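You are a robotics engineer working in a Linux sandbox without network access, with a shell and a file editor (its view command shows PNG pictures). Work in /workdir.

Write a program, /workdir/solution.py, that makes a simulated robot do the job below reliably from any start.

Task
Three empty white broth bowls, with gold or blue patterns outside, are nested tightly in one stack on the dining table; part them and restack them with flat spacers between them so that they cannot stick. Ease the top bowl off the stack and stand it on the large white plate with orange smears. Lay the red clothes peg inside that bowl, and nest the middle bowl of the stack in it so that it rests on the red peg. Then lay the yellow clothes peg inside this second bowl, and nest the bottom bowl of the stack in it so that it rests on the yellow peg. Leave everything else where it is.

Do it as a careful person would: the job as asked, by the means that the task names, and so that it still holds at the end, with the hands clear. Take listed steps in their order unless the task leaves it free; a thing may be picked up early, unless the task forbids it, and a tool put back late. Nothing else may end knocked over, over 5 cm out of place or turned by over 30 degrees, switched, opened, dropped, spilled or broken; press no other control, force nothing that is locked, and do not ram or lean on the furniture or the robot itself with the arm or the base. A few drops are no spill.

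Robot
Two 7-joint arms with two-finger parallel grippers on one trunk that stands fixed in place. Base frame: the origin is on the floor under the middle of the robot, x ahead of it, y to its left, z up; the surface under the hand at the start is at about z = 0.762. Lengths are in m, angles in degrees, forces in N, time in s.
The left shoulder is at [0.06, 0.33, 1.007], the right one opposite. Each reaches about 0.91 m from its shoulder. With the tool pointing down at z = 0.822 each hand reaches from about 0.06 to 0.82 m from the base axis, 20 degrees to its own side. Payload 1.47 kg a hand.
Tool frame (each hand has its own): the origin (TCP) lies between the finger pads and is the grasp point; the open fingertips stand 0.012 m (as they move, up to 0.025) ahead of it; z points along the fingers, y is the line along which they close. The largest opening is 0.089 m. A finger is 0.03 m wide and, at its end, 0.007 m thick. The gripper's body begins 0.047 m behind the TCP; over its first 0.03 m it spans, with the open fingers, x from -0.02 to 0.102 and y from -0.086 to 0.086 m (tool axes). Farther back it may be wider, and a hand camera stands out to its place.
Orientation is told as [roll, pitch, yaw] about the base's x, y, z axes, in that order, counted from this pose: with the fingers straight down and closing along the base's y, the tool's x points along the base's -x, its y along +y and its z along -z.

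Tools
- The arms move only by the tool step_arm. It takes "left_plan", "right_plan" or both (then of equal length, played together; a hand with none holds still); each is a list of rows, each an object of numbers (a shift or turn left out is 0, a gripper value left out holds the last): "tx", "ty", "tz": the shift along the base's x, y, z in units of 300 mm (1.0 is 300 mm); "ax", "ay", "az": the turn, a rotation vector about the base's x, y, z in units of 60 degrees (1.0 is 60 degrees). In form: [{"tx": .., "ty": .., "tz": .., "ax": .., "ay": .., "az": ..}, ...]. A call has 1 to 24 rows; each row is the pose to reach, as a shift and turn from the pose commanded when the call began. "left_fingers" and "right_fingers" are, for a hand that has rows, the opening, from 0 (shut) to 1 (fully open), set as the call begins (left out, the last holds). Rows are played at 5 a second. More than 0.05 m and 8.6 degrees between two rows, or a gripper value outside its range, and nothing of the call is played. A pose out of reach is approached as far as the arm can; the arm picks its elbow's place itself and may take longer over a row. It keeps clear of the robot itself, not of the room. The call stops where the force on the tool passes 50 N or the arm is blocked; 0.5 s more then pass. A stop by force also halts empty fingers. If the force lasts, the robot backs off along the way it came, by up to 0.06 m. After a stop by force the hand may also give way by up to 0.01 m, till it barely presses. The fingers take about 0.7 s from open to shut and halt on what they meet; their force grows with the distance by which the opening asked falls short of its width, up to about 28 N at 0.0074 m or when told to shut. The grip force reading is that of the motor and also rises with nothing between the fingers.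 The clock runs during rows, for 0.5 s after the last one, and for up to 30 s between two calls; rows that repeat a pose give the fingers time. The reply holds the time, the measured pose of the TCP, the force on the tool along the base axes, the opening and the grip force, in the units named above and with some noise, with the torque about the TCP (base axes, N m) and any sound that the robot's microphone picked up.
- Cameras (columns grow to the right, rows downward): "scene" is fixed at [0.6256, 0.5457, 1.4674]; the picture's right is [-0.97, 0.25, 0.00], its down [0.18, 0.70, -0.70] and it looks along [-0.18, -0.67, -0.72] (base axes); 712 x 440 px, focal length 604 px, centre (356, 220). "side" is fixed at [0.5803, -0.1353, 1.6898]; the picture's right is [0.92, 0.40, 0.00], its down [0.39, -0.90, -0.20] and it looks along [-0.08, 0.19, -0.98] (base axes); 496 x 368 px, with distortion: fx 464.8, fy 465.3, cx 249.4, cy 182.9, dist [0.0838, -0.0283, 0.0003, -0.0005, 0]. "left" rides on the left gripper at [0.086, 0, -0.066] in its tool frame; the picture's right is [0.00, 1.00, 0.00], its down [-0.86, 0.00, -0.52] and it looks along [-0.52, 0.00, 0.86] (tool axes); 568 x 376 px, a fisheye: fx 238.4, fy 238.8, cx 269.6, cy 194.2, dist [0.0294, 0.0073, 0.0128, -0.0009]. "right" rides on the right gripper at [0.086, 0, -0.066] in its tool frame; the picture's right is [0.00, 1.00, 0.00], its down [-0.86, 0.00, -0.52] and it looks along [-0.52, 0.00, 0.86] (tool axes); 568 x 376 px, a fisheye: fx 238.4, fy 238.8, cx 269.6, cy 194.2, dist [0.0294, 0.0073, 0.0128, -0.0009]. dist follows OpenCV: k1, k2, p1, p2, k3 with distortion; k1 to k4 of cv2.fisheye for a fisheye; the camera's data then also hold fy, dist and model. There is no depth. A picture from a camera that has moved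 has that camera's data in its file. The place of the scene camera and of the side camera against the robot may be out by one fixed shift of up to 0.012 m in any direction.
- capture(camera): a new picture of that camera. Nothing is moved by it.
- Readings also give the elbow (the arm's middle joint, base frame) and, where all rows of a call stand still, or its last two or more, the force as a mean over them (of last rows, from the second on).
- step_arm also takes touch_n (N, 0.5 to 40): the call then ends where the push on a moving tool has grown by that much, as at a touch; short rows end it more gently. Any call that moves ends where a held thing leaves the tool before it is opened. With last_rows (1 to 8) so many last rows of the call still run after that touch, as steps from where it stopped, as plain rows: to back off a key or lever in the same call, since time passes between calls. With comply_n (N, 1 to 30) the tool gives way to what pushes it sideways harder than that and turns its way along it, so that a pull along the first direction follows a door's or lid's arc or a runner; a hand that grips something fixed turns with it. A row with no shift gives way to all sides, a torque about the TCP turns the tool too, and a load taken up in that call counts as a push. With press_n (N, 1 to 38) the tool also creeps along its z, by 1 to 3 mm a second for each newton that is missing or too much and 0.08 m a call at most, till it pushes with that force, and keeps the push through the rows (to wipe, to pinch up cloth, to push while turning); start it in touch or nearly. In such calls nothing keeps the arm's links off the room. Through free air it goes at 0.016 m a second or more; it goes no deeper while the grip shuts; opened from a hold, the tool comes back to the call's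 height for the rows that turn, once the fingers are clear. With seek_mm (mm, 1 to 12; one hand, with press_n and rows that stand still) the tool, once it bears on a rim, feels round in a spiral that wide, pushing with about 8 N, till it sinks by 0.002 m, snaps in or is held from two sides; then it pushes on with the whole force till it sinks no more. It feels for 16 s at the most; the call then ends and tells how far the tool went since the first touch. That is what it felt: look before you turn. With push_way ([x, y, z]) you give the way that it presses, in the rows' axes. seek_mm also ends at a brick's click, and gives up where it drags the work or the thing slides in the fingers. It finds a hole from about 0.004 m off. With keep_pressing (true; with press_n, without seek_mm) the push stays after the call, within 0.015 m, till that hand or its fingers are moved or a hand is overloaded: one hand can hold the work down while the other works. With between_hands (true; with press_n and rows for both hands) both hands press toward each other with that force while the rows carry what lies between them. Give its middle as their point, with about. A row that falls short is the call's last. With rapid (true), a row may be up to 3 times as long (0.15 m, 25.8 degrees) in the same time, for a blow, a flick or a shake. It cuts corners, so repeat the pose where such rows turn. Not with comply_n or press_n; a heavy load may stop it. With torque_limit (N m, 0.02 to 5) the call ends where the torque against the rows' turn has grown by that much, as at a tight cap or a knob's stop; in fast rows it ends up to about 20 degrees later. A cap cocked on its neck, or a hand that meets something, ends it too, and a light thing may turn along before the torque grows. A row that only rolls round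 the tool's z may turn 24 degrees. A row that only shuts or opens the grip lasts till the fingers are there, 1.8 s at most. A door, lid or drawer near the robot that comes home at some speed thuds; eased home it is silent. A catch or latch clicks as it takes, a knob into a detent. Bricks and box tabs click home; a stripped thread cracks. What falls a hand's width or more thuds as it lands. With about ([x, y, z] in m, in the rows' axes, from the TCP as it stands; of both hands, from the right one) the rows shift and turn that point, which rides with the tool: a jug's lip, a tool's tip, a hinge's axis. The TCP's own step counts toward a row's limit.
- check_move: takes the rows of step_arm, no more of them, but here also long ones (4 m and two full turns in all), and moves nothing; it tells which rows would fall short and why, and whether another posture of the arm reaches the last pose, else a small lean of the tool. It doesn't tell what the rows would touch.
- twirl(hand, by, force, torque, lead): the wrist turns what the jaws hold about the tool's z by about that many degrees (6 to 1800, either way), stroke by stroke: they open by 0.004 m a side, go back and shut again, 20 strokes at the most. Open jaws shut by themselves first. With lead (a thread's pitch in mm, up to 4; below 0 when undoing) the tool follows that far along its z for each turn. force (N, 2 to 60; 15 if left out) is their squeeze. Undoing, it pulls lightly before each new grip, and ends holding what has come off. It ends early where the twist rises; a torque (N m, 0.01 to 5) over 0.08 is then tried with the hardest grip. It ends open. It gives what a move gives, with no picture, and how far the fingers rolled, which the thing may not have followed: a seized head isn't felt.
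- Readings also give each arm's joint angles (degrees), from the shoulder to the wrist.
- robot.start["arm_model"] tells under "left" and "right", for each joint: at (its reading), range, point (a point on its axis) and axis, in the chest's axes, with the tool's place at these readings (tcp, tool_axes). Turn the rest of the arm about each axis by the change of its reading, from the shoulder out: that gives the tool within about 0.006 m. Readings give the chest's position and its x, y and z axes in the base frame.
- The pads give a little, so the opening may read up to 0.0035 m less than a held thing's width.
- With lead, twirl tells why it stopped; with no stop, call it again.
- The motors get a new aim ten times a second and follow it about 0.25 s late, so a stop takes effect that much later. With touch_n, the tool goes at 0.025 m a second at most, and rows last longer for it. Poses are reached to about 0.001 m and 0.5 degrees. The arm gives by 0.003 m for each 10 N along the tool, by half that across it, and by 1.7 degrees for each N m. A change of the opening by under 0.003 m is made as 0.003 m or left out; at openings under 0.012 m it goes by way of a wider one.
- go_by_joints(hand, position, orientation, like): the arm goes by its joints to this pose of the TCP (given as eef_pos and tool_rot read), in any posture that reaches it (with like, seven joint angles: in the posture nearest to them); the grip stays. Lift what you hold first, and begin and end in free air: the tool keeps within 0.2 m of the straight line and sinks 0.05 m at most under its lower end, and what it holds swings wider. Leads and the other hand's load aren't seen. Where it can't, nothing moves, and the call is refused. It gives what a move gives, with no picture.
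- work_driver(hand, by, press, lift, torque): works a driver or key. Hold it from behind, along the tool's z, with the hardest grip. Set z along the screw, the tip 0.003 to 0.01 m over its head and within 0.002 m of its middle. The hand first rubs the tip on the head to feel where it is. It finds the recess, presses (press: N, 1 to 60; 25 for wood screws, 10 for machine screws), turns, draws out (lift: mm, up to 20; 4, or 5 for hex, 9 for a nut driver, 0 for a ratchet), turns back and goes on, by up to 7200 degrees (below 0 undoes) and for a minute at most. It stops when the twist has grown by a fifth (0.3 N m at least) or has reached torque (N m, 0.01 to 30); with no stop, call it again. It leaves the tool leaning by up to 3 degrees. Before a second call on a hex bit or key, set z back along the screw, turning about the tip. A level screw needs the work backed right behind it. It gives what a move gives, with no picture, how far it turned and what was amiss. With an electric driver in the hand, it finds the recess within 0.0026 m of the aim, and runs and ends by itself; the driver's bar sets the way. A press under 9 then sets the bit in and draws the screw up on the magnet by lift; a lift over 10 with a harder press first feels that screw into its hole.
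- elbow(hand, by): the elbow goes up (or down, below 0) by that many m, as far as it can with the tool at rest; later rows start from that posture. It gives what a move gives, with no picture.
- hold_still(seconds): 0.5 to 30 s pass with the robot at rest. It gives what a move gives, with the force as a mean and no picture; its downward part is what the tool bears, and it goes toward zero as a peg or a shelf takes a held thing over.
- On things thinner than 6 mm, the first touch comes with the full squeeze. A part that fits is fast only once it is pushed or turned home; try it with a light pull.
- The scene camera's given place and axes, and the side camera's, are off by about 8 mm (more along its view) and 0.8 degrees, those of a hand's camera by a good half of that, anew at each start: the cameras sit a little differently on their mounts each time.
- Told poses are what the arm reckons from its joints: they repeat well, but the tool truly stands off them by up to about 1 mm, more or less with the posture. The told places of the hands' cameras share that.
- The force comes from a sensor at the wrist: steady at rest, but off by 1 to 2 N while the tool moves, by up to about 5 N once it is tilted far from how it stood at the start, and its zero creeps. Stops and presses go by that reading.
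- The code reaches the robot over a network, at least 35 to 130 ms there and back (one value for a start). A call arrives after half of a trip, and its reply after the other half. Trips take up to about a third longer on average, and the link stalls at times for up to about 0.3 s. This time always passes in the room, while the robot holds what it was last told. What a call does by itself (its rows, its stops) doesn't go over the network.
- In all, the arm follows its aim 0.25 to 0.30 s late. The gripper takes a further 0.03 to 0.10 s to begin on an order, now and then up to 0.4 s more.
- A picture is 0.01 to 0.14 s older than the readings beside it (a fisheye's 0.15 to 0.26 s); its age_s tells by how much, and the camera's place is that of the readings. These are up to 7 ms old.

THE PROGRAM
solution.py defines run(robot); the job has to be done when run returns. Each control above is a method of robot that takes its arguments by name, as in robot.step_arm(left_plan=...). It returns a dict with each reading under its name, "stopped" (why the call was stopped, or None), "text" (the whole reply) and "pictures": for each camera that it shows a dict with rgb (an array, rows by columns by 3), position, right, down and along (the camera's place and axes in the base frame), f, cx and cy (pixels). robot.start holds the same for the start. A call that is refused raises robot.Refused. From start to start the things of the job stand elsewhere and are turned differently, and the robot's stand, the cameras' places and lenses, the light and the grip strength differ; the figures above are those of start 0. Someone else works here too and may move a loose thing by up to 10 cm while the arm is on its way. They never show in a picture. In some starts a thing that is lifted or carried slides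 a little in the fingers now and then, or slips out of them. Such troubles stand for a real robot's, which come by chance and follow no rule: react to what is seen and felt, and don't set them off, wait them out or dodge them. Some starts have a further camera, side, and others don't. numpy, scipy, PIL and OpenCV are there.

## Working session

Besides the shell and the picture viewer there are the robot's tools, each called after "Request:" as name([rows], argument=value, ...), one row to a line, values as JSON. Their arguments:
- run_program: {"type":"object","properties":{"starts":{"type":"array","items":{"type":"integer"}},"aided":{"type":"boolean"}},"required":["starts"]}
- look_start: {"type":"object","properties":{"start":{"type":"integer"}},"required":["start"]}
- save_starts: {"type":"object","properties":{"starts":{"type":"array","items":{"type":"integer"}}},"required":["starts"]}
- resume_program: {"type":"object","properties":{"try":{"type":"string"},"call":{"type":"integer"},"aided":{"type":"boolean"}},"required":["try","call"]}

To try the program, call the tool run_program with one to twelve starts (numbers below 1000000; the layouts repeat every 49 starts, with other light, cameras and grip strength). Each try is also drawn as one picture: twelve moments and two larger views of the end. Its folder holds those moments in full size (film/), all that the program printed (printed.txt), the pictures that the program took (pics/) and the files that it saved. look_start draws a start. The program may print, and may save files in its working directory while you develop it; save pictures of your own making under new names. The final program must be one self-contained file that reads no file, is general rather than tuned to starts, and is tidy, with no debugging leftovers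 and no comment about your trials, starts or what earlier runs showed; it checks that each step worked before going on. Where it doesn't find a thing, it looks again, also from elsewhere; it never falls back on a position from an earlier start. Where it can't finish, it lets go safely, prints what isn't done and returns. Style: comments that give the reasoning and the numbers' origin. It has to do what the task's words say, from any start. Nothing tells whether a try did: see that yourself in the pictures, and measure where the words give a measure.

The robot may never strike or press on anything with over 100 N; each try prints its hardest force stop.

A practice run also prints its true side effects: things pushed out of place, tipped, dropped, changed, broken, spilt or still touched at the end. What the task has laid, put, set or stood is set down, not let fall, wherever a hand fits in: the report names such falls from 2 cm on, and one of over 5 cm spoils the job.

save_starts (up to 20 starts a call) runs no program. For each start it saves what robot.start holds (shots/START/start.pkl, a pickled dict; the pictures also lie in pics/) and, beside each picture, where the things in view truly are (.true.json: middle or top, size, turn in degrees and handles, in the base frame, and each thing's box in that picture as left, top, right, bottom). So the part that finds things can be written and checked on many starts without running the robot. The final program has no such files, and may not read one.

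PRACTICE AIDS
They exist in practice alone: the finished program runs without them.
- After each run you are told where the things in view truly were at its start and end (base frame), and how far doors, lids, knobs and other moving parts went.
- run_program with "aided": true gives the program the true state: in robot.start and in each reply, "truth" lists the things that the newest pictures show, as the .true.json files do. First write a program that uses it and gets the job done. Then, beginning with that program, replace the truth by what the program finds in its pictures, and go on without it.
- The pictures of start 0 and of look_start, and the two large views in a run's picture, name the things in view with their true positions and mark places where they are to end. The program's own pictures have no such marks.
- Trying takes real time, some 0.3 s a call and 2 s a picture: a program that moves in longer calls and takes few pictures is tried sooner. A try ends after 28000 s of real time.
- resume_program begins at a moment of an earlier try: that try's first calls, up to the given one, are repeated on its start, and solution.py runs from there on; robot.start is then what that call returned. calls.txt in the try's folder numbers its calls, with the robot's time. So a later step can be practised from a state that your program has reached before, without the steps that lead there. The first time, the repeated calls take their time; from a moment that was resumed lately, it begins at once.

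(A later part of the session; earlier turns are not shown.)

```bash
cd /workdir && cat src/d_plan.py
```

```text
# ---------------------------------------------------------------- choosing grasps

ROOMY, TIGHT = 0.018, 0.003             # clearance that is ample, and the least that is accepted
HOVER = TABLE + 0.235                   # a TCP this high clears everything, also on go_by_joints' dip
OWN_SIDE = 0.27                         # an arm may cross the middle by this much; the other waits beyond
DRAG_GRID = 0.015
RIM_OPENING = BOWL_THICK + 0.019
RELEASE = PEG_W + 0.010                 # opening that frees a peg and stays off a bowl's wall
EASY = 6.0                              # a pinch that costs less is not worth improving on
RISES = (0.012, 0.025, 0.04, 0.06, 0.085)


@dataclass
class Plan:
    """A pose at which a hand takes or leaves something, reached from straight above."""
    hand: str
    at: np.ndarray
    axes: np.ndarray
    width: float
    cost: float
    clearance: float
    joints: np.ndarray                  # the posture at the hovering height above it
    point: np.ndarray = None            # where the fingers meet a peg, or where its middle is laid
    hold: tuple = None


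# How a peg lies in the fingers: the hand's heading and lean as it took it, and how far ahead
# of the peg's middle it is pinched.
Hold = namedtuple("Hold", "heading lean ahead")


def hovering(at):
    return np.maximum(at, [-np.inf, -np.inf, HOVER])


def crowding(clearance):
    """The cost of a clearance: nothing when ample, 1 at 0.013, 9 at the least."""
    return np.where(clearance >= TIGHT, (np.maximum(ROOMY - clearance, 0) / 0.005) ** 2, np.inf)


class Planner:
    """Rates candidate poses of the hands in a scene. A cost of 1 stands for a mild drawback."""

    def __init__(self, arms, scene):
        self.arms, self.scene = arms, scene

    def rate(self, hand, at, axes, widths, floor=TABLE, slide=np.zeros(3), budget=np.inf):
        """The cost of crowding and of reach for coming down to each pose, sliding on by `slide`
        and going up again; also the clearance and the posture above. What exceeds the budget is dropped."""
        arm, count = self.arms[hand], len(at)
        budget, widths = np.broadcast_to(budget, count), np.broadcast_to(widths, count)
        places = np.linspace(0, 1, 1 + int(np.ceil(np.linalg.norm(slide) / 0.015)))[:, None] * slide
        ends = places[[0, -1]] if len(places) > 1 else places
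        reach = np.min([arm.spare_reach(at + end, axes) for end in ends], 0)
        cost = np.where(reach > 0.003, (np.maximum(0.02 - reach, 0) / 0.015) ** 2, np.inf)
        clear, postures = np.full(count, np.inf), np.zeros((count, 7))
        live = np.flatnonzero(cost < budget)
        for offset in [*places, *(end + rise * UP for rise in RISES for end in ends)]:
            for width in np.unique(widths[live]):
                part = live[widths[live] == width]
                clear[part] = np.minimum(
                    clear[part], self.scene.hand_clearance(at[part] + offset, axes[part], width, floor))
            live = live[cost[live] + crowding(clear[live]) < budget[live]]
        total = np.full(count, np.inf)
        if len(live):
            at, axes = at[live], axes[live]
            joints, reached = arm.solve(at, axes)
            spare, side = np.full(len(live), np.pi), np.sign(arm.shoulder[1])
            for place in [*(at + end for end in ends[::-1]), hovering(at)]:
                joints, there = arm.follow(joints, place, axes)
                centres, radii = arm.spheres(joints)
                reached &= there & (side * centres[..., 1] - radii > -OWN_SIDE).all(1)
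                clear[live] = np.minimum(clear[live], self.scene.clearance(centres, radii))
                spare = np.minimum(spare, np.minimum(joints - arm.low, arm.high - joints).min(1))
            reached &= side * at[:, 1] - 0.08 > -OWN_SIDE
            strain = (np.maximum(np.radians(40) - spare, 0) / np.radians(25)) ** 2
            total[live] = np.where(reached, cost[live] + crowding(clear[live]) + strain, np.inf)
            postures[live] = joints
        return total, clear, postures

    def cheapest(self, hands, at, axes, widths, cost, limit=np.inf, **way):
        """The index and the Plan of the candidate with the least cost under the limit, or None.
        Candidates are rated in the order of their own cost, till that alone rules out the rest."""
        best, widths = None, np.broadcast_to(widths, len(at))
        for hand in hands:
            order = np.argsort(cost, kind="stable")
            order = order[(cost[order] < limit) & (self.arms[hand].spare_reach(at[order], axes[order]) > 0)]
            for first in range(0, len(order), 120):
                batch = order[first:first + 120]
                if cost[batch[0]] >= limit:
                    break
                extra, clear, joints = self.rate(hand, at[batch], axes[batch], widths[batch],
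                                                 budget=limit - cost[batch], **way)
                k = np.argmin(cost[batch] + extra)
                i = batch[k]
                if cost[i] + extra[k] < limit:
                    limit = cost[i] + extra[k]
                    best = i, Plan(hand, at[i], axes[i], widths[i], limit, clear[k], joints[k])
        return best

    def peg_grasp(self, peg, hands, limit=np.inf, rough=False):
        """Choose how to pinch a peg. A far peg needs a leaning hand, and one that lies across the
        reach is taken askew: the flat pads turn it square as they shut."""
        every = 2 if rough else 1
        along, skew, lean, flip, slack = combinations(
            np.arange(-0.028, 0.029, 0.007)[::every], np.radians(np.arange(-60, 61, 7.5))[::every],
            np.radians(np.arange(-16, 65, 4))[::every], (0, np.pi), (0.011, 0.006))
        floor = peg.centre[2] - PEG_H / 2
        points = peg.centre + along[:, None] * level(peg.heading)
        at, axes = pinch_poses(points, peg.heading + skew + flip, lean, floor)

        # The opening has to let the part of the pad that reaches down pass the peg on both sides.
        slope = np.maximum(np.abs(np.tan(lean)), 1e-6)
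        pad = np.minimum(2 * FINGER_HALF / np.cos(lean), PEG_H * (slope + 1 / slope))
        widths = pad * np.abs(np.tan(skew)) + (PEG_W + 2 * slack) / np.cos(skew)
        widths = 0.004 * np.ceil(widths / 0.004 - 0.1)

        # A lean beyond about 30 degrees, or less with the peg held at its near end, won't go into a bowl.
        fits = np.degrees(np.abs(lean)) <= 30 + 500 * along * np.cos(flip) * np.sign(lean)
        cost = ((lean / np.radians(50)) ** 2 + (skew / np.radians(40)) ** 2 + (along / 0.024) ** 2
                + 0.8 * (slack < 0.01) + 1.0 * ~fits)

        # Taken askew near its end, a peg would be squeezed out from between the pads.
        cost[(np.abs(along) + 0.022 * np.abs(np.sin(skew)) > 0.03) | (widths > JAW_MAX)] = np.inf

        # Turning square, the peg's ends must not be forced against anything.
        if floor < TABLE + 0.002:
            for share, end in zip(*combinations((0.5, 1), (-PEG_L / 2, PEG_L / 2))):
                ends = points + (end - along)[:, None] * level(peg.heading + share * skew)
                cost[(skew != 0) & (self.scene.distance(ends) < PEG_W / 2)] += 4

        found = self.cheapest(hands, at, axes, widths, cost, limit, floor=floor)
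        if not found:
            return None
        i, plan = found
        plan.point, plan.hold = points[i], Hold(peg.heading + skew[i] + flip[i], lean[i], along[i] * np.cos(flip[i]))
        plan.dbg = (along[i], np.degrees(skew[i]), np.degrees(lean[i]), flip[i], slack[i], fits[i])
        return plan

    def peg_drag(self, peg, hands, limit=np.inf):
        """Find how to slide a peg under a fingertip to where it can be pinched: one finger needs
        far less room than two, and the hand may be rolled any way. The peg's way is searched on a
        grid. Gives the Plan for the first stretch that one pose of the hand can do, and its slide."""
        along, heading, lean, spin, widths = combinations(
            (-0.027, -0.014, 0, 0.014, 0.027), np.radians(np.arange(-180, 180, 7.5)),
            np.radians(np.arange(4, 69, 4)), np.radians(np.arange(-120, 121, 20)), (0, 0.05, JAW_MAX))
        hand = min(HANDS, key=lambda name: gap(self.arms[name].shoulder, peg.centre))
        arm = self.arms[hand]
        axes = tool_axes(heading, lean) @ turn(np.outer(spin, UP))
        points = peg.centre + PEG_H / 2 * UP + along[:, None] * level(peg.heading)
        at = points - lowest_tip(axes, widths)
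        own = 0.3 * (lean / np.radians(35)) ** 2 + 0.3 * (along / 0.027) ** 2 + 0.2 * (widths > 0)
        outward = level(heading) @ (peg.centre - arm.shoulder) > 0
        one_finger = (widths == 0) | (np.abs(axes[:, 2, 1]) * widths > 0.012)
        line = np.linspace(-0.5, 0.5, 7)[:, None] * PEG_L * level(peg.heading)
        room = min(self.scene.distance(peg.centre + line).min(), 0.014)
        edge = min(area_value(self.scene.bare, peg.centre + line).min(), 0.015)

        def slide_to(node):
            return DRAG_GRID * np.array([*node, 0])

        @lru_cache(maxsize=None)
        def holds(node):
            """The cost of each pose of the hand with the peg at that node."""
            there, centre = at + slide_to(node), peg.centre + slide_to(node)
            cost = np.full(len(at), np.inf, np.float32)
            if node != (0, 0) and (self.scene.distance(centre + line).min() < room
                                   or area_value(self.scene.bare, centre + line).min() < edge):
                return cost
            live = np.flatnonzero(outward & one_finger)
            live = live[arm.spare_reach(there[live], axes[live]) > 0.004]
            for width in np.unique(widths[live]):
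                part = live[widths[live] == width]
                for every in (23, 5, 1):
                    clear = self.scene.hand_clearance(there[part], axes[part], width, every=every)
                    total = own[part] + crowding(clear)
                    keep = np.argsort(total, kind="stable")[:min(np.isfinite(total).sum(), 400 * every)]
                    part, total = part[keep], total[keep]
                cost[part] = total
            return cost

        # Dijkstra's search; a step costs its length, more where the hand is crowded.
        best, queue, done = None, [(1.0, [(0, 0)])], set()
        while queue and queue[0][0] < limit and len(done) < 60:
            cost, path = heapq.heappop(queue)
            node = path[-1]
            if node in done:
                continue
            done.add(node)
            if len(path) > 1:
                grasp = self.peg_grasp(Peg(peg.centre + slide_to(node), peg.heading), hands, limit - cost, rough=True)
                if grasp:
                    best, limit = path, cost + grasp.cost; self.dbg=(limit,grasp,len(done))
                    if grasp.cost < EASY:
                        break
            for step in zip(*combinations((-1, 0, 1), (-1, 0, 1))):
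                after = (node[0] + step[0], node[1] + step[1])
                if after not in done and np.hypot(*after) * DRAG_GRID < 0.17:
                    hold = np.maximum(holds(node), holds(after)).min()
                    if np.isfinite(hold):
                        heapq.heappush(queue, (cost + np.hypot(*step) * (0.3 + 0.15 * hold), path + [after]))
        if best is None:
            return None

        choice = None
        for count in range(1, len(best)):
            slide = slide_to(best[count])
            cost = np.max([holds(node) for node in best[:count + 1]], 0)
            found = self.cheapest([hand], at, axes, widths, np.where(np.isfinite(cost), own, np.inf), slide=slide)
            if found and (choice is None or found[1].cost < choice[0].cost + 1):
                choice = replace(found[1], point=points[found[0]]), slide
        self.dbg+=(best,)
        return choice

    def peg_drop(self, hand, hold, spots, cost, floor):
        """Choose how to lay the held peg with its middle on one of the spots. The hand may stand
        a little more upright than when it took the peg; one end then touches first."""
        spot, turning, ease = combinations(np.arange(len(spots)), np.radians(np.arange(-180, 180, 10)),
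                                           np.radians([0, 6, 12]))
        heading, lean = hold.heading + turning, hold.lean - np.sign(hold.lean) * ease
        points = spots[spot] + hold.ahead * level(heading)
        at, axes = pinch_poses(points, heading, lean, floor)
        at[:, 2] += (PEG_L / 2 - hold.ahead * np.sign(hold.lean)) * np.sin(ease)
        cost = cost(spots[spot], heading) + (turning / np.radians(120)) ** 2 + (ease / np.radians(8)) ** 2
        found = self.cheapest([hand], at, axes, RELEASE, cost, EASY + 3, floor=floor)
        return found and replace(found[1], point=spots[spot[found[0]]])

    def peg_into(self, hand, hold, rim):
        """Lay the peg in the middle of a bowl, where its ends rest on the rising floor."""
        floor = rim.centre[2] - BOWL_H + bowl_floor(PEG_L / 2)
        spots = np.array([[*rim.centre[:2], floor + PEG_H / 2]])
        return self.peg_drop(hand, hold, spots, lambda spot, heading: 0.0, floor)

    def peg_aside(self, hand, hold, start, takers):
        """Lay the peg on bare table where one of the takers can take it again, more upright."""
        spots = area_points(TABLE + PEG_H / 2)[::8, ::8].reshape(-1, 3)
        spots = spots[(self.scene.distance(spots) > PEG_L / 2 + 0.004)
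                      & (area_value(self.scene.bare, spots) > 0.025)]

        def regrasp(spot, heading):
            cost = np.full(len(spot), np.inf)
            for lean in np.radians([0, 12, 24]):
                at, axes = pinch_poses(spot, heading, lean + 0 * heading, TABLE)
                near = np.flatnonzero(np.max([self.arms[name].spare_reach(at, axes) for name in takers], 0) > 0.02)
                clear = self.scene.hand_clearance(at[near], axes[near], PEG_W + 0.022, every=3)
                cost[near] = np.minimum(cost[near], crowding(clear) + lean)
            edge = np.min([area_value(self.scene.bare, spot + end * level(heading)) for end in (-PEG_L / 2, PEG_L / 2)], 0)
            return cost + 4 * gap(spot, start) + (np.maximum(0.025 - edge, 0) / 0.012) ** 2

        return self.peg_drop(hand, hold, spots, regrasp, TABLE) if len(spots) else None

    def bowl_grasp(self, rim, seat, depth, under):
        """Choose the hand and the place on the rim, such that the bowl can also be set on its seat.
        The fingers are meant to come close to the rim that they take, and to the one `under` the seat."""
        taking, setting = (Planner(self.arms, scene) for scene in (self.scene.without(rim), self.scene.without(rim, under)))
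        angle, flip = combinations(np.radians(np.arange(-180, 180, 15)), (1, -1))
        apart = np.abs((angle[:, None] - angle + np.pi) % (2 * np.pi) - np.pi)
        carry = np.where((flip[:, None] == flip) & (apart < np.radians(61)), (apart / np.radians(60)) ** 2, np.inf)
        best = None
        for hand in HANDS:
            at, axes = rim_poses(rim, angle, flip, depth)
            cost, clear, joints = taking.rate(hand, at, axes, RIM_OPENING)
            cost += (setting.rate(hand, *rim_poses(seat, angle, flip, depth), RIM_OPENING)[0] + carry).min(1)
            # From its own side the hand leaves the other one a free view.
            cost += 0.5 - 0.5 * np.sin(angle) * np.sign(self.arms[hand].shoulder[1])
            cost += 2 * gap(self.arms[hand].shoulder, rim.centre)
            i = cost.argmin()
            if cost[i] < (best.cost if best else np.inf):
                best = Plan(hand, at[i], axes[i], RIM_OPENING, cost[i], clear[i], joints[i], hold=(angle[i], flip[i], depth))
        return best

    def bowl_drop(self, hand, pose, rim, seat):
        """Choose the pose that sets the held bowl level on its seat, however it now hangs in the fingers."""
        turning = np.radians(np.arange(-90, 91, 7.5))
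        rotations = turn(np.outer(turning, UP)) @ swing(rim.axis, UP)
        at, axes = seat.centre + rotations @ (pose.at - rim.centre), rotations @ pose.axes
        found = self.cheapest([hand], at, axes, RIM_OPENING, (turning / np.radians(60)) ** 2)
        return found and found[1]

    def route(self, hand, joints, start, end, width, load, step):
        """Poses that carry a load (spheres in tool axes) from above `start` to above `end`: as low as
        is clear, so that it can't fall far, and round the mug, where it would be lost. None if there is no way."""
        arm, options = self.arms[hand], []
        count = len(between(start, end, step)) + 2
        share = (1 - np.cos(np.linspace(0, np.pi, count + 1)))[:, None] / 2
        axes = turn(share * turn_between(start.axes, end.axes)) @ start.axes
        across = unit(np.cross(UP, end.at - start.at))
        for height, bulge in zip(*combinations(np.arange(max(start.at[2], end.at[2]), HOVER + 0.03, 0.006),
                                               (0, -0.04, 0.04, -0.08, 0.08))):
            at = start.at + share * (end.at - start.at) + np.sin(np.pi * share) * bulge * across
            at[:, 2] = height
            carried = at[:, None] + load[0] @ axes.transpose(0, 2, 1)
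            clear = min(self.scene.hand_clearance(at, axes, width).min(), self.scene.clearance(carried, load[1]).min())
            if clear > 0.012 and arm.spare_reach(at, axes).min() > 0.003:
                path = carried.mean(1)
                risk = area_value(self.scene.bare, path) < 0.02
                if self.scene.mug:
                    risk |= gap(path, self.scene.mug.centre) < MUG_R + 0.025
                options.append((height + 0.3 * abs(bulge) + 0.4 * risk.mean(), at))
        for _, at in sorted(options, key=lambda option: option[0])[:8]:
            posture = joints[None]
            for pose in zip(at, axes):
                posture, there = arm.follow(posture, pose[0][None], pose[1][None])
                if not there[0] or self.scene.clearance(*arm.spheres(posture))[0] < 0.008:
                    break
            else:
                return [Pose(*pose) for pose in zip(at, axes)]
        return None


def rim_poses(rim, angle, flip, depth):
    """Poses with the fingers astride a bowl's wall, which slopes in by 20 degrees, `depth` under the rim."""
    out, slope = rim.outward(angle), np.radians(20)
    z = -np.cos(slope) * rim.axis - np.sin(slope) * out
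    y = np.asarray(flip)[..., None] * (np.cos(slope) * out - np.sin(slope) * rim.axis)
    at = rim.centre + BOWL_WALL[-1][0] * out + (depth - fingertip(BOWL_THICK)) * z
    return Pose(at, np.stack([np.cross(y, z), y, z], -1))


def lowest_tip(axes, width):
    """From the TCP to the lowest point of the fingertips: a corner, or the middle of a level edge."""
    outer, tip = width / 2 + FINGER_THICK, fingertip(width)
    corners = np.stack([np.stack([x * FINGER_HALF + 0 * tip, y * outer, tip], -1) for x in (-1, 1) for y in (-1, 1)], -2)
    corners = corners @ np.swapaxes(axes, -1, -2)
    weights = np.exp((corners[..., 2].min(-1, keepdims=True) - corners[..., 2]) / 0.0007)
    return np.sum(corners * weights[..., None], -2) / weights.sum(-1)[..., None]


def pinch_poses(points, heading, lean, floor):
    """Poses at which the pads pinch a peg at `points`, with their lowest corner on the floor.
    Of a leaning pad only a triangle reaches down beside the peg; its centroid is what holds."""
    axes = tool_axes(heading, lean)
    tip = fingertip(PEG_W)
    inset = np.minimum(FINGER_HALF, PEG_H / 3 / np.maximum(np.abs(np.sin(lean)), 1e-6))
    centroid = np.stack([-np.sign(lean) * (FINGER_HALF - inset), 0 * lean, tip - PEG_H / 3 + 0 * lean], -1)
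    at = points - np.einsum("nij,nj->ni", axes, centroid)
    at[:, 2] = floor + tip * np.cos(lean) + FINGER_HALF * np.abs(np.sin(lean))
    return at, axes
```

```bash
cd /workdir && cat src/e_drive.py; cat dev/dbg.py dev/build.py dev/vis.py dev/mont.py
```

```text
# ---------------------------------------------------------------- moving

class Driver:
    """The robot's controls in metres and rotation matrices, with its latest readings."""

    def __init__(self, robot):
        self.robot, self.now = robot, robot.start
        self.arms = {hand: Arm(robot.start, hand) for hand in HANDS}

    def pose(self, hand):
        rotation = Rotation.from_euler("xyz", self.now[hand + "_tool_rot"], degrees=True)
        return Pose(np.array(self.now[hand + "_eef_pos"], float), rotation.as_matrix() @ DOWNWARD)

    def joints(self, hand):
        return np.radians(self.now[hand + "_joint angles"])

    def width(self, hand):
        return self.now[hand + "_width"]

    def force(self, hand):
        return np.array(self.now[hand + "_wrist_force"], float)

    def rows(self, hand, poses):
        start = self.pose(hand)
        return [dict(zip(("tx", "ty", "tz", "ax", "ay", "az"), map(float, np.r_[
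            (at - start.at) / 0.3, turn_between(start.axes, axes) / np.radians(60)]))) for at, axes in poses]

    def play(self, hand, poses, **options):
        """Go through the poses, 24 to a call. Gives the reason if the arm was stopped."""
        for first in range(0, len(poses), 24):
            self.now = self.robot.step_arm(**{hand + "_plan": self.rows(hand, poses[first:first + 24])}, **options)
            if self.now["stopped"]:
                break
        return self.now["stopped"]

    def glide(self, hand, at, axes=None, step=0.03, **options):
        """Go straight to a pose in rows of at most `step`."""
        start = self.pose(hand)
        return self.play(hand, between(start, Pose(at, start.axes if axes is None else axes), step), **options)

    def shift(self, hand, by, step=0.03, **options):
        return self.glide(hand, self.pose(hand).at + by, step=step, **options)

    def jaws(self, hand, width):
        """Set the opening; four still rows give the fingers the time that they need."""
        self.play(hand, [self.pose(hand)] * 4, **{hand + "_fingers": float(np.clip(width / JAW_MAX, 0, 1))})

    def rest(self, seconds=0.5):
        self.now = self.robot.hold_still(seconds=seconds)

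    def jump(self, hand, at, axes, joints=None):
        """Go by the joints to a pose in free air, in the posture that was planned for it."""
        if joints is None:
            joints = self.arms[hand].solve(at[None], axes[None])[0][0]
        angles = Rotation.from_matrix(axes @ DOWNWARD).as_euler("xyz", degrees=True)
        try:
            self.now = self.robot.go_by_joints(hand=hand, position=at.tolist(), orientation=angles.tolist(),
                                               like=np.degrees(joints).tolist())
        except self.robot.Refused:
            self.glide(hand, at, axes)
        self.expect(hand, at, 0.02)

    def expect(self, hand, at, within=0.004):
        if self.now["stopped"] or np.linalg.norm(self.pose(hand).at - at) > within:
            raise Trouble(f"the {hand} hand didn't get where it was sent ({self.now['stopped'] or 'out of reach'})")

    def creep(self, hand, at, axes=None):
        """Go slowly to a pose near things, ready to stop at a touch. The force reading is off by
        up to 2 N on the move, so a touch is told from 4 N on."""
        self.glide(hand, at, axes, step=0.02, touch_n=4)
        self.expect(hand, at)

    def touch_down(self, hand, height, force):
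        """Go down in short rows till the touch that is due at that height; gives how much higher it came."""
        at = self.pose(hand).at
        touched = self.glide(hand, np.r_[at[:2], height - 0.007], step=0.002, touch_n=force)
        return self.pose(hand).at[2] - height if touched else -np.inf

    def rise(self, hand):
        self.glide(hand, hovering(self.pose(hand).at), step=0.02)

    def spheres(self):
        """Spheres that cover both arms and hands as they stand."""
        parts = []
        for hand in HANDS:
            (at, axes), (centres, radii, _) = self.pose(hand), hand_spheres(round(self.width(hand), 3))
            arm_centres, arm_radii = self.arms[hand].spheres(self.joints(hand)[None])
            parts += [(at + centres @ axes.T, radii), (arm_centres[0], arm_radii)]
        return [np.concatenate(part) for part in zip(*parts)]


# Viewpoints: the TCP's place, and the lean and roll of the hand in degrees. A hand waits at its
# own side, from where it overlooks the other's work; the tours see all that the hands can reach.
WAITING = {"left": (0.50, 0.37, 1.08, 33, 25), "right": (0.50, -0.37, 1.08, 33, -25)}
TOURS = ({"left": ((0.53, 0.13, 1.03, 14, 0), (0.73, 0.22, 1.03, 25, 0)),
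          "right": ((0.52, -0.12, 1.03, 14, 0), (0.73, -0.01, 1.03, 25, 0))},
         {"left": ((0.36, 0.14, 1.06, 14, 0), (0.62, 0.03, 1.10, 25, 0), (0.72, 0.33, 1.05, 28, 0)),
          "right": ((0.36, -0.14, 1.06, 14, 0), (0.68, -0.22, 1.06, 25, 0))})


class Eyes:
    """The two hand cameras."""

    def __init__(self, driver):
        self.driver, self.errors = driver, {}

    def shoot(self, hand):
        self.driver.rest()              # a picture is up to 0.26 s old, so stand still for longer than that
        picture = self.driver.robot.capture(camera=hand)["pictures"][hand]
        axes = Rotation.from_matrix(np.transpose([picture[name] for name in ("right", "down", "along")])).as_matrix()
        return picture["rgb"], Camera(picture, np.array(picture["position"], float), axes), self.driver.spheres()

    def view(self, hand, shot=None):
        rgb, camera, spheres = shot or self.shoot(hand)
        return View(rgb, camera.corrected(self.errors[hand]), spheres)

    def go(self, hand, viewpoint):
        at, axes = np.array(viewpoint[:3]), tool_axes(0.0, *np.radians(viewpoint[3:]))
        if np.linalg.norm(self.driver.pose(hand).at - at) > 0.005:
            self.driver.jump(hand, at, axes)

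    def withdraw(self, hand):
        """Take an empty hand straight up out of the work, open it and send it to wait."""
        if self.driver.pose(hand).at[2] < HOVER - 0.005:
            self.driver.rise(hand)
        if self.driver.width(hand) < JAW_MAX - 0.003:
            self.driver.jaws(hand, JAW_MAX)
        self.go(hand, WAITING[hand])

    def tour(self, viewpoints):
        """Views from the viewpoints and from where the hands wait. A hand's first tour also shows how its camera sits."""
        for hand in HANDS:
            self.withdraw(hand)
        views = []
        for hand in HANDS:
            shots = []
            for viewpoint in (*viewpoints[hand], WAITING[hand]):
                self.go(hand, viewpoint)
                shots.append(self.shoot(hand))
            if hand not in self.errors:
                (at, axes), camera = self.driver.pose(hand), shots[-1][1]
                self.errors[hand] = mount_error(Camera(camera.lens, (camera.at - at) @ axes, axes.T @ camera.axes),
                                                [shot[0] for shot in shots], self.driver.width(hand))
            views += [self.view(hand, shot) for shot in shots]
        return views
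import pickle,time,traceback
def LOG(*x):
    with open('log.txt','a') as f: f.write(' '.join(map(str,x))+'\n')
def mm(v): return '['+','.join(f'{1000*x:.0f}' for x in v)+']'
def mm1(v): return '['+','.join(f'{1000*x:.1f}' for x in v)+']'
G={'shots':[],'tag':''}
def things(name): return [t for t in G['d'].now.get('truth',[]) if t['name']==name]
def brief():
    s=' '.join(f"B{mm(t['centre'])}t{t['tilt']}" for t in things('broth bowl'))
    s+=' '+' '.join(f"P{mm(t['centre'])}h{(t['yaw']+90)%180:.0f}t{t['tilt']}" for t in things('clothes peg'))
    return s+' '+' '.join(f"L{mm(t['centre'])}" for t in things('plate'))+' '+' '.join(f"M{mm(t['centre'])}" for t in things('mug'))
def ringerr(r,name='broth bowl',h=0.0365):
    T=things(name)
    if not T: return mm(r.centre)+f't{np.degrees(r.tilt):.1f}'
    t=min(T,key=lambda t:np.linalg.norm(np.array(t['centre'])+h*r.axis-r.centre))
    return 'e'+mm1(r.centre-np.array(t['centre'])-h*r.axis)+f"t{np.degrees(r.tilt):.1f}/{t['tilt']}"
def wrap(owner,name,after=None,before=None):
    f=owner[name] if isinstance(owner,dict) else getattr(owner,name)
    def g(*a,**k):
        if before: before(*a,**k)
        t=time.process_time(); r=f(*a,**k); G['dt']=time.process_time()-t
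        if after: after(r,*a,**k)
        return r
    if isinstance(owner,dict): owner[name]=g
    else: setattr(owner,name,g)
def T(): return f"{G['d'].now['t']:4.0f}"
def pl(p): return 'none' if not p else f'{p.hand[0]} c{p.cost:.1f} cl{1000*p.clearance:.0f} lean{np.degrees(np.arccos(-p.axes[2,2])):.0f} w{1000*p.width:.0f} at{mm(p.at)}'
wrap(Driver,'__init__',lambda r,s,robot:G.update(d=s))
wrap(Eyes,'shoot',lambda r,s,h:G['shots'].append(dict(hand=h,tag=G['tag'],pic={k:v for k,v in r[1].lens.items() if k!='rgb'},now={k:v for k,v in s.driver.now.items() if k!='pictures'})))
wrap(Eyes,'tour',lambda r,s,v:G.update(tag='',errors=s.errors),lambda s,v:G.update(tag='tour'))
def _scene(sc,views):
    LOG(T(),f"SCENE #{len(G['shots'])-len(views)}+{len(views)}",*[ringerr(b) for b in sc.bowls],'plate',sc.plate and ringerr(sc.plate,'plate',0.0095),'mug',sc.mug and mm(sc.mug.centre[:2]),f'{np.degrees(sc.handle):.0f}','|',brief())
wrap(globals(),'find_scene',_scene)
def _peg(p,views,scene,colour,near=None):
    TT=things('clothes peg')
    if p and TT:
        t=min(TT,key=lambda t:np.linalg.norm(p.centre-t['centre'])); s='e'+mm1(p.centre-t['centre'])+f" {(np.degrees(p.heading)-t['yaw'])%180-90:.0f}"
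    else: s=p and mm(p.centre)
    LOG('      ',colour,s,p and np.round(find_peg.dbg,3))
wrap(globals(),'find_peg',_peg)
def _fit(r,views,kind,*a,**k):
    if len(views)<=2: LOG(T(),f"  fit #{len(G['shots'])-1}",ringerr(r[0]) if kind is BOWL else ringerr(r[0],'plate',0.0095),f's{r[1]:.2f} v{r[2]:.2f}')
wrap(globals(),'fit_ring',_fit)
wrap(Job,'move_bowl',None,lambda s,sc,rim,under:LOG(T(),'MOVE BOWL step',s.step))
wrap(Job,'move_peg',None,lambda s,sc,peg,b:LOG(T(),'MOVE PEG step',s.step))
wrap(Job,'take_bowl',lambda r,s,p,*a:LOG(T(),'  taken w',s.driver.width(p.hand),'F',s.driver.force(p.hand)),lambda s,p,*a:LOG('       plan',pl(p),np.round(np.degrees(p.hold[0])),p.hold[1:]))
wrap(Job,'take_peg',lambda r,s,p:LOG(T(),'  taken w',s.driver.width(p.hand),brief()),lambda s,p:LOG('       pinch',pl(p),np.round(p.dbg,3)))
wrap(Job,'slide_peg',lambda r,s,*a:LOG(T(),'  slid',brief()),lambda s,p,sl:LOG('       slide',pl(p),mm(sl)))
wrap(Job,'carry',lambda r,s,h,*a:LOG(T(),'  carried z',s.driver.pose(h).at[2],'w',s.driver.width(h),brief()),lambda s,h,sc,p,*a:LOG('       to',pl(p)))
wrap(Driver,'touch_down',lambda r,s,h,*a:LOG(T(),f'  touch {1000*r:.1f} F',s.force(h),'w',s.width(h)))
def _play(r,s,h,*a,**k):
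    snd=[l[:110] for l in s.now['text'].split('\n') if l.strip() and not any(k in l for k in ('t: ','left_','right_','chest','joints allow','stopped in'))]
    if snd or (r and k.get('touch_n',9)>3.5): LOG(T(),'  !',h,mm(s.pose(h).at),s.force(h),(r or '')[:100],snd,brief())
wrap(Driver,'play',_play)
wrap(Driver,'jump',_play)
_init=Trouble.__init__
def _tr(s,msg): LOG(T(),'TROUBLE',msg,'|',brief()); _init(s,msg)
Trouble.__init__=_tr
_run=run
def run(robot):
    t=time.time()
    try: _run(robot)
    except Exception: LOG(traceback.format_exc()); raise
    finally:
        LOG(T(),'END',f'{time.time()-t:.0f}s real',brief())
        pickle.dump(dict(views=G['shots'],errors=G.get('errors'),start={k:v for k,v in robot.start.items() if k!='pictures'}),open('shots.pkl','wb'))
import sys,glob
parts=sorted(glob.glob('/workdir/src/[a-z]_*.py'))
s=''.join(open(p).read() for p in parts)
for t in sys.argv[1:]: s+='\n\n'+open(f'/workdir/dev/{t}.py').read()
open('/workdir/solution.py','w').write(s)
compile(s,'solution.py','exec'); print(len(s.splitlines()),'lines')
import sys,pickle,time,glob; sys.path.insert(0,'/workdir/dev')
from mont import mont
exec(''.join(open(f).read() for f in sorted(glob.glob('/workdir/src/[a-e]_*.py'))))
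np.set_printoptions(precision=2,suppress=True,linewidth=200)
class Fake:
    def __init__(s,start): s.start=start
def cam_of(p): return Camera(p,np.array(p['position'],float),Rotation.from_matrix(np.array([p['right'],p['down'],p['along']]).T).as_matrix())
def robot_spheres(d):
    C,R=[],[]
    for h in HANDS:
        P=d.pose(h); c,r,_=hand_spheres(round(d.width(h),3)); C.append(P.at+c@P.axes.T); R.append(r)
        c,r=d.arms[h].spheres(d.joints(h)[None]); C.append(c[0]); R.append(r)
    return np.vstack(C),np.concatenate(R)
def load_views(path,calib=True):
    D=pickle.load(open(path,'rb')); d=Driver(Fake(D['start'])); err={}
    for h in HANDS:
        V=[v for v in D['views'] if v['hand']==h]; d.now=V[0]['now']; P=d.pose(h); c=cam_of(V[0]['pic'])
        err[h]=mount_error(Camera(c.lens,P.axes.T@(c.at-P.at),P.axes.T@c.axes),[v['pic']['rgb'] for v in V],d.width(h)) if calib else np.zeros(6)
    views=[]
    for v in D['views']:
        d.now=v['now']; w=View(v['pic']['rgb'],cam_of(v['pic']).corrected(err[v['hand']]),robot_spheres(d)); w.tag=v['tag']; w.raw=cam_of(v['pic']); w.hand=v['hand']; w.truth=v['now'].get('truth'); views.append(w)
    return views,err,D
def tr(D,name):
    return [t for t in D['views'][-1]['now']['truth'] if t['name']==name]

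def truths(D):
    S=np.array([*tr(D,'broth bowl')[0]['centre'][:2],0.857]); P=np.array([*tr(D,'plate')[0]['centre'][:2],0.781]); a=np.radians(tr(D,'plate')[0]['yaw']+90); M=P*[1,1,0]+turn(a*UP)@[0.1398,0.1191,0.867]
    return S,P,M,a
import sys,pickle,numpy as np,cv2
def mont(ims,cols,path='/tmp/m.png',scale=1):
    h=max(i.shape[0] for i in ims); w=max(i.shape[1] for i in ims); rows=-(-len(ims)//cols)
    M=np.zeros((rows*h,cols*w,3),np.uint8)
    for k,i in enumerate(ims):
        if i.ndim==2: i=np.dstack([i]*3)
        M[k//cols*h:k//cols*h+i.shape[0],k%cols*w:k%cols*w+i.shape[1]]=np.clip(i,0,255)
    if scale!=1: M=cv2.resize(M,None,fx=scale,fy=scale,interpolation=cv2.INTER_AREA if scale<1 else cv2.INTER_CUBIC)
    cv2.imwrite(path,M[...,::-1])
```

```bash
cd /workdir && cat src/f_job.py
```

```text
# ---------------------------------------------------------------- the job

PEGS = ("red", "yellow")
STEPS = ("stand the top bowl on the plate", "lay the red peg in the first bowl",
         "nest the middle bowl on the red peg", "lay the yellow peg in the second bowl",
         "nest the bottom bowl on the yellow peg")
ROUNDS = 30                             # looks at the table: five steps, a few slides of a peg, and mishaps


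def nested_count(rim):
    """How many bowls are nested on the table under a rim of that height."""
    return 1 + int(round((rim.centre[2] - TABLE - BOWL_H) / NESTED))


def stack_rim(centre, count):
    return Ring(np.r_[centre[:2], TABLE + BOWL_H + (count - 1) * NESTED])


def seat_on(plate, under):
    """Where the next bowl's rim belongs: over the plate, or over the rim of the bowl with the peg."""
    return Ring(under.centre + SPACED * UP if under else plate.centre + (PLATE_FLOOR + BOWL_H - PLATE_H) * UP)


def is_seated(rim, plate, under):
    """Without the peg a rim would be 0.011 lower; a peg on its narrow side lifts it by 0.005 more."""
    off = rim.centre - seat_on(plate, under).centre
    if under:
        return np.hypot(*off[:2]) < 0.012 and -0.0055 < off[2] < 0.009 and rim.tilt < np.radians(8)
    return np.hypot(*off[:2]) < 0.025 and abs(off[2]) < 0.005 and rim.tilt < np.radians(4)


class Job:
    """Works from what the table shows: each round looks at it afresh and does the step that is due,
    so a thing that was moved or has slipped is simply found and taken again."""

    def __init__(self, robot):
        self.driver = Driver(robot)
        self.eyes = Eyes(self.driver)
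        self.pile = []                  # rims of the bowls that are seated on the plate, the lowest first
        self.stack = None               # top rim of the stack as it was last seen standing
        self.strangers = []             # other rims of a bowl's size that were there from the start
        self.step = 0                   # index in STEPS of what is due

    def advance(self):
        """Look, from more viewpoints if something is missing, and do what is due. False when nothing is."""
        views = []
        for viewpoints in TOURS:
            views += self.eyes.tour(viewpoints)
            try:
                action = self.due(views, insist=viewpoints is not TOURS[-1])
                break
            except Trouble:
                if viewpoints is TOURS[-1]:
                    raise
        if action:
            action()
        return bool(action)

    def due(self, views, insist):
        scene = find_scene(views)
        if not scene.plate or not (scene.bowls and gap(scene.bowls[0].centre, scene.plate.centre) < PLATE_R
                                   or self.pile or is_smeared(views, scene.plate)):
            raise Trouble("the plate isn't in sight")
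        if insist and not scene.mug:
            raise Trouble("the mug, which the hands have to avoid, isn't in sight")
        bowl = self.sort_bowls(scene)
        count = len(self.pile)
        if count == 3:
            self.step = len(STEPS)
            return None

        pegs = {colour: find_peg(views, scene, colour) for colour in PEGS[max(count - 1, 0):]}
        scene.low, scene.bare = map_table(views, scene, [peg for peg in pegs.values() if peg])
        top = self.pile[-1] if count else None
        if top and top not in scene.bowls:          # a slipped bowl lies on it
            scene.bowls += (top,)
        elif top:
            peg = pegs.pop(PEGS[count - 1])
            self.step = 2 * count - 1
            if not peg:
                raise Trouble(f"the {PEGS[count - 1]} peg isn't in sight")
            if gap(peg.centre, top.centre) > 0.012:
                for other in filter(None, pegs.values()):
                    scene = scene.with_peg(other)
                return lambda: self.move_peg(scene, peg, top)
        self.step = 2 * count
        return lambda: self.move_bowl(scene, bowl, top)

    def sort_bowls(self, scene):
        """Bring the pile and the stack up to date with the rims that are seen; gives the next bowl's rim."""
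        if not self.stack:
            stacks = [rim for rim in scene.bowls if nested_count(rim) == 3]
            if not stacks:
                raise Trouble("the stack of three bowls isn't in sight")
            self.stack = min(stacks, key=lambda rim: gap(rim.centre, scene.plate.centre))
            self.strangers = [rim for rim in scene.bowls if rim is not self.stack]
        loose = [rim for rim in scene.bowls if all(gap(rim.centre, other.centre) > 0.02 for other in self.strangers)]

        pile = []
        for rim in sorted((rim for rim in loose if gap(rim.centre, scene.plate.centre) < 0.06), key=lambda rim: rim.centre[2]):
            pile = [old for old in pile or self.pile if old.centre[2] < rim.centre[2] - 0.006]
            known = self.pile[len(pile):]
            if (known and abs(rim.centre[2] - known[0].centre[2]) < 0.004 and gap(rim.centre, scene.plate.centre) < 0.035
                    or is_seated(rim, scene.plate, pile[-1] if pile else None)):
                pile.append(rim)
                loose.remove(rim)

        left, bowl = 3 - len(pile), None
        if left:
            loose.sort(key=lambda rim: gap(rim.centre, self.stack.centre))
            upright = bool(loose) and loose[0].tilt < np.radians(3) and gap(loose[0].centre, scene.plate.centre) > 0.11
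            if loose and (left == 1 or nested_count(loose[0]) >= left):
                bowl = loose[0]
            elif len(loose) > 1:        # the stack is one short, so the other one is the bowl that slipped
                bowl = loose[1]
            else:
                raise Trouble("not all bowls are in sight, right side up")
            if upright and (left > 1 or nested_count(loose[0]) == 1):
                self.stack = loose[0]
        self.pile = pile
        return bowl

    # ------------------------------------------------------------ bowls

    def move_bowl(self, scene, rim, under):
        driver, seat = self.driver, seat_on(scene.plate, under)
        standing = rim is self.stack
        below = nested_count(rim) - 1 if standing else 0

        # The next rim is 0.011 lower, and the fingertips have to stay above it.
        depth = 0.015 if standing and not below else 0.009
        plan = Planner(driver.arms, scene).bowl_grasp(rim, seat, depth, under)
        if not plan:
            raise Trouble("no hand can take the bowl and set it down")
        scene = scene.without(rim)
        held = self.take_bowl(plan, stack_rim(rim.centre, below + 1) if standing else rim, standing)
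        rest = stack_rim(held.centre, below) if below else None
        scene.bowls += (rest,) * bool(rest)
        try:
            self.set_bowl(plan.hand, scene, held, seat, under)
        except Trouble:
            if self.holds(plan.hand):   # put it back, so that both hands are free to look
                rest = rest or next((bowl for bowl in scene.bowls if bowl is self.stack), None)
                home = rest.raised(NESTED) if rest else stack_rim(self.stack.centre, 1)
                self.set_bowl(plan.hand, scene, None, home, rest, strict=False)
            raise

    def holds(self, hand):
        return 0.004 < self.driver.width(hand) < PEG_W + 0.004

    def take_bowl(self, plan, rim, standing):
        """Pinch the rim and ease the bowl up by 0.02. Gives its rim as it then hangs."""
        driver, hand = self.driver, plan.hand
        driver.jump(hand, hovering(plan.at), plan.axes, plan.joints)
        driver.jaws(hand, plan.width)
        driver.creep(hand, plan.at - 0.035 * plan.axes[:, 2])

        # Aim from just over the rim, and see once more from astride it that the bowl is still there.
        for reaches, leeway in (((9, 5, 3, 2), 0.010), ((5, 3, 2), 0.004)):
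            seen, support, _ = fit_ring([self.eyes.view(hand)], BOWL, rim, reaches, *((0.002, 0.02) if standing else (0.005, 0.05)))
            if support < SURE or gap(seen.centre, rim.centre) > leeway:
                raise Trouble("the bowl is no longer where it was seen")
            rim = Ring(np.r_[seen.centre[:2], rim.centre[2]]) if standing else seen
            at, axes = rim_poses(rim, *plan.hold)
            if gap(at, driver.pose(hand).at) > 0.0015:
                if leeway > 0.005:
                    driver.creep(hand, at - 0.03 * axes[:, 2], axes)
                driver.creep(hand, at, axes)

        driver.rest()
        empty, grip = driver.force(hand)[2], driver.pose(hand)
        driver.jaws(hand, 0)
        if not self.holds(hand) or driver.width(hand) > BOWL_THICK + 0.003:
            driver.jaws(hand, plan.width)
            raise Trouble("the fingers didn't shut on one rim")
        driver.shift(hand, 0.02 * rim.axis, step=0.003)
        driver.rest()
        if self.holds(hand) and empty - driver.force(hand)[2] > 1.6 * BOWL_WEIGHT:
            driver.touch_down(hand, grip.at[2], 2 * BOWL_WEIGHT)
            driver.jaws(hand, plan.width)
            raise Trouble("the next bowl came up with it")
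        self.in_hand = grip, rim
        return rim

    def held_rim(self, hand, view=None):
        """Where the held bowl's rim is now; it may have slid in the fingers since it was last seen."""
        if not self.holds(hand):
            raise Trouble("the bowl slipped out of the fingers")
        view = view or self.eyes.view(hand)
        pose, (then, rim) = self.driver.pose(hand), self.in_hand
        guess = rim.carried(then, pose)
        rim, support, _ = fit_ring([view], BOWL, guess, (8, 5, 3, 2))
        if support < 0.8:
            rough = rough_ring([view], guess, pose.at + 0.02 * pose.axes[:, 2], 0.004, 0.15)
            rim, support, _ = max((rim, support, 0), fit_ring([view], BOWL, rough), key=lambda fit: fit[1])
        rim = rim if support > SURE else guess
        self.in_hand = pose, rim
        return rim

    def set_bowl(self, hand, scene, held, seat, under, strict=True):
        """Carry the held bowl over and set it down. If strict, let go only where it sits as it should."""
        driver = self.driver
        rim, pose = self.held_rim(hand), driver.pose(hand)
        plan = Planner(driver.arms, scene.without(under)).bowl_drop(hand, pose, rim, seat)
        centres, radii = bowl_spheres(rim)
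        self.carry(hand, scene, plan, ((centres - pose.at) @ pose.axes, radii), 0.015)

        view = self.eyes.view(hand)
        rim = self.held_rim(hand, view)
        if strict:
            seat = self.check_seat(hand, scene, under, rim, view)
        for height in (0.025, 0.007):
            pose, levelling = driver.pose(hand), swing(rim.axis, UP)
            at, axes = seat.centre + levelling @ (pose.at - rim.centre), levelling @ pose.axes
            driver.glide(hand, at + max(rim.centre[2] - seat.centre[2], height) * UP, axes, step=0.005)
            driver.creep(hand, at + height * UP, axes)
            if height > 0.01:
                rim = self.held_rim(hand)
        high = driver.touch_down(hand, at[2], BOWL_WEIGHT + 0.3)
        if not self.holds(hand):
            raise Trouble("the bowl slipped out of the fingers")
        if strict and not -0.0055 < high < 0.009:
            raise Trouble("the bowl didn't come to rest at the right height")
        driver.jaws(hand, RIM_OPENING)
        driver.shift(hand, -0.03 * axes[:, 2], step=0.01)

    def check_seat(self, hand, scene, under, held, view):
        """See from above, and from where the other hand waits, that the seat is still there."""
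        views = [view, self.eyes.view(HANDS[hand == "left"])]
        for each in views:
            each.cover(scene.mug, scene.handle, (*scene.without(under).bowls, held))
        kind, ring = (BOWL, under) if under else (PLATE, scene.plate)
        seen, support, sight = fit_ring(views, kind, ring, **STANDING)
        if sight > 0.25 and (support < 0.5 or gap(seen.centre, ring.centre) > 0.006):
            raise Trouble("the bowl's seat is no longer where it was seen")
        ring = seen if sight > 0.25 else ring
        return seat_on(ring, None) if not under else seat_on(None, ring)

    def carry(self, hand, scene, plan, load, step):
        """Lift the load and take it to above the planned pose."""
        driver = self.driver
        route = plan and Planner(driver.arms, scene).route(
            hand, driver.joints(hand), driver.pose(hand), Pose(plan.at, plan.axes), driver.width(hand), load, step)
        if not route:
            raise Trouble("there is no clear way for the load")
        for poses in (between(driver.pose(hand), route[0], step), route[1:]):
            driver.play(hand, poses)
            if not self.holds(hand):
                raise Trouble("the load slipped out of the fingers")
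            driver.expect(hand, poses[-1].at, 0.006)

    # ------------------------------------------------------------ pegs

    def move_peg(self, scene, peg, bowl):
        """Bring the peg a stage nearer to lying in the bowl: slide it to where it can be pinched, set
        it aside where it can be pinched more upright, or lay it in."""
        planner = Planner(self.driver.arms, scene)
        lays = {hand: planner.peg_into(hand, Hold(0.0, 0.2, 0.0), bowl) for hand in HANDS}
        layers = [hand for hand, lay in lays.items() if lay and lay.cost < min(one.cost for one in lays.values() if one) + 1]
        if not layers:
            raise Trouble("no hand reaches into the bowl")
        plan = planner.peg_grasp(peg, layers)
        if not plan or plan.cost > EASY:
            plan = planner.peg_grasp(peg, [hand for hand in HANDS if hand not in layers], plan.cost - 2 if plan else np.inf) or plan
        if not plan or plan.cost > EASY:
            drag = planner.peg_drag(peg, HANDS, plan.cost if plan else np.inf)
            if drag:
                return self.slide_peg(*drag)
        if not plan:
            raise Trouble("the peg is out of reach")

        lay = planner.peg_into(plan.hand, plan.hold, bowl)
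        if not lay or lay.cost > (3 if abs(plan.hold.lean) > np.radians(26) else EASY):
            lay = planner.peg_aside(plan.hand, plan.hold, peg.centre, layers) or lay
        if not lay:
            raise Trouble("there is no place to lay the peg")
        grip = self.take_peg(plan)
        line = plan.point + (np.linspace(-0.5, 0.5, 7) * PEG_L - plan.hold.ahead)[:, None] * level(plan.hold.heading)
        load = (line - grip.at) @ grip.axes, np.full(len(line), 0.008)
        try:
            self.lay_peg(scene, lay, load, bowl)
        except Trouble:
            if self.holds(plan.hand):   # put it back, so that both hands are free to look
                self.lay_peg(scene, replace(plan, at=grip.at), load, None)
            raise

    def feel_down(self, plan, height):
        """Bring the fingertips down on what is due at that height of the TCP. Gives the true height."""
        driver, hand = self.driver, plan.hand
        driver.jump(hand, hovering(plan.at), plan.axes, plan.joints)
        driver.jaws(hand, plan.width)
        driver.creep(hand, np.r_[plan.at[:2], height + 0.014])
        high = driver.touch_down(hand, height, 2)
        if abs(high) > 0.005:
            raise Trouble("the peg is no longer where it was seen")
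        return height + high

    def slide_peg(self, plan, slide):
        self.feel_down(plan, plan.at[2])
        self.driver.shift(plan.hand, slide, step=0.005, press_n=3, push_way=[0, 0, -1])

    def take_peg(self, plan):
        """Feel for the surface beside the peg, then pinch it with the fingertips 0.001 over that."""
        driver, hand = self.driver, plan.hand
        advance = (fingertip(PEG_W) - fingertip(plan.width)) * -plan.axes[2, 2]
        driver.glide(hand, np.r_[plan.at[:2], self.feel_down(plan, plan.at[2] - advance) + advance + 0.001], plan.axes)
        driver.jaws(hand, 0)
        if not self.holds(hand):
            driver.jaws(hand, plan.width)
            raise Trouble("the fingers didn't shut on the peg")
        return driver.pose(hand)

    def lay_peg(self, scene, plan, load, bowl):
        driver, hand = self.driver, plan.hand
        self.carry(hand, scene, plan, load, 0.025)
        if bowl and gap(plan.point, bowl.centre) < 0.01:
            views = [self.eyes.view(name) for name in HANDS]
            seen, support, sight = fit_ring(views, BOWL, bowl, **STANDING)
            if sight > 0.4 and (support < 0.5 or gap(seen.centre, bowl.centre) > 0.006):
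                raise Trouble("the bowl is no longer where it was seen")
        driver.creep(hand, plan.at + 0.014 * UP, plan.axes)
        high = driver.touch_down(hand, plan.at[2], 1.5)
        if not self.holds(hand):
            raise Trouble("the peg slipped out of the fingers")
        if bowl and not -0.007 < high < 0.012:
            raise Trouble("the peg didn't come to rest at the right height")
        driver.jaws(hand, RELEASE)


def run(robot):
    job, mishaps = Job(robot), 0
    for _ in range(ROUNDS):
        try:
            if not job.advance():
                print("Done: the three bowls stand on the plate with a peg between each pair.")
                return
            mishaps = 0
        except Trouble as trouble:
            print(f"While trying to {STEPS[job.step]}: {trouble}.")
            mishaps += 1
            if mishaps == 5:
                break
    for hand in HANDS:
        job.eyes.withdraw(hand)
    print("Not done: " + "; ".join(STEPS[job.step:]) + ".")
```

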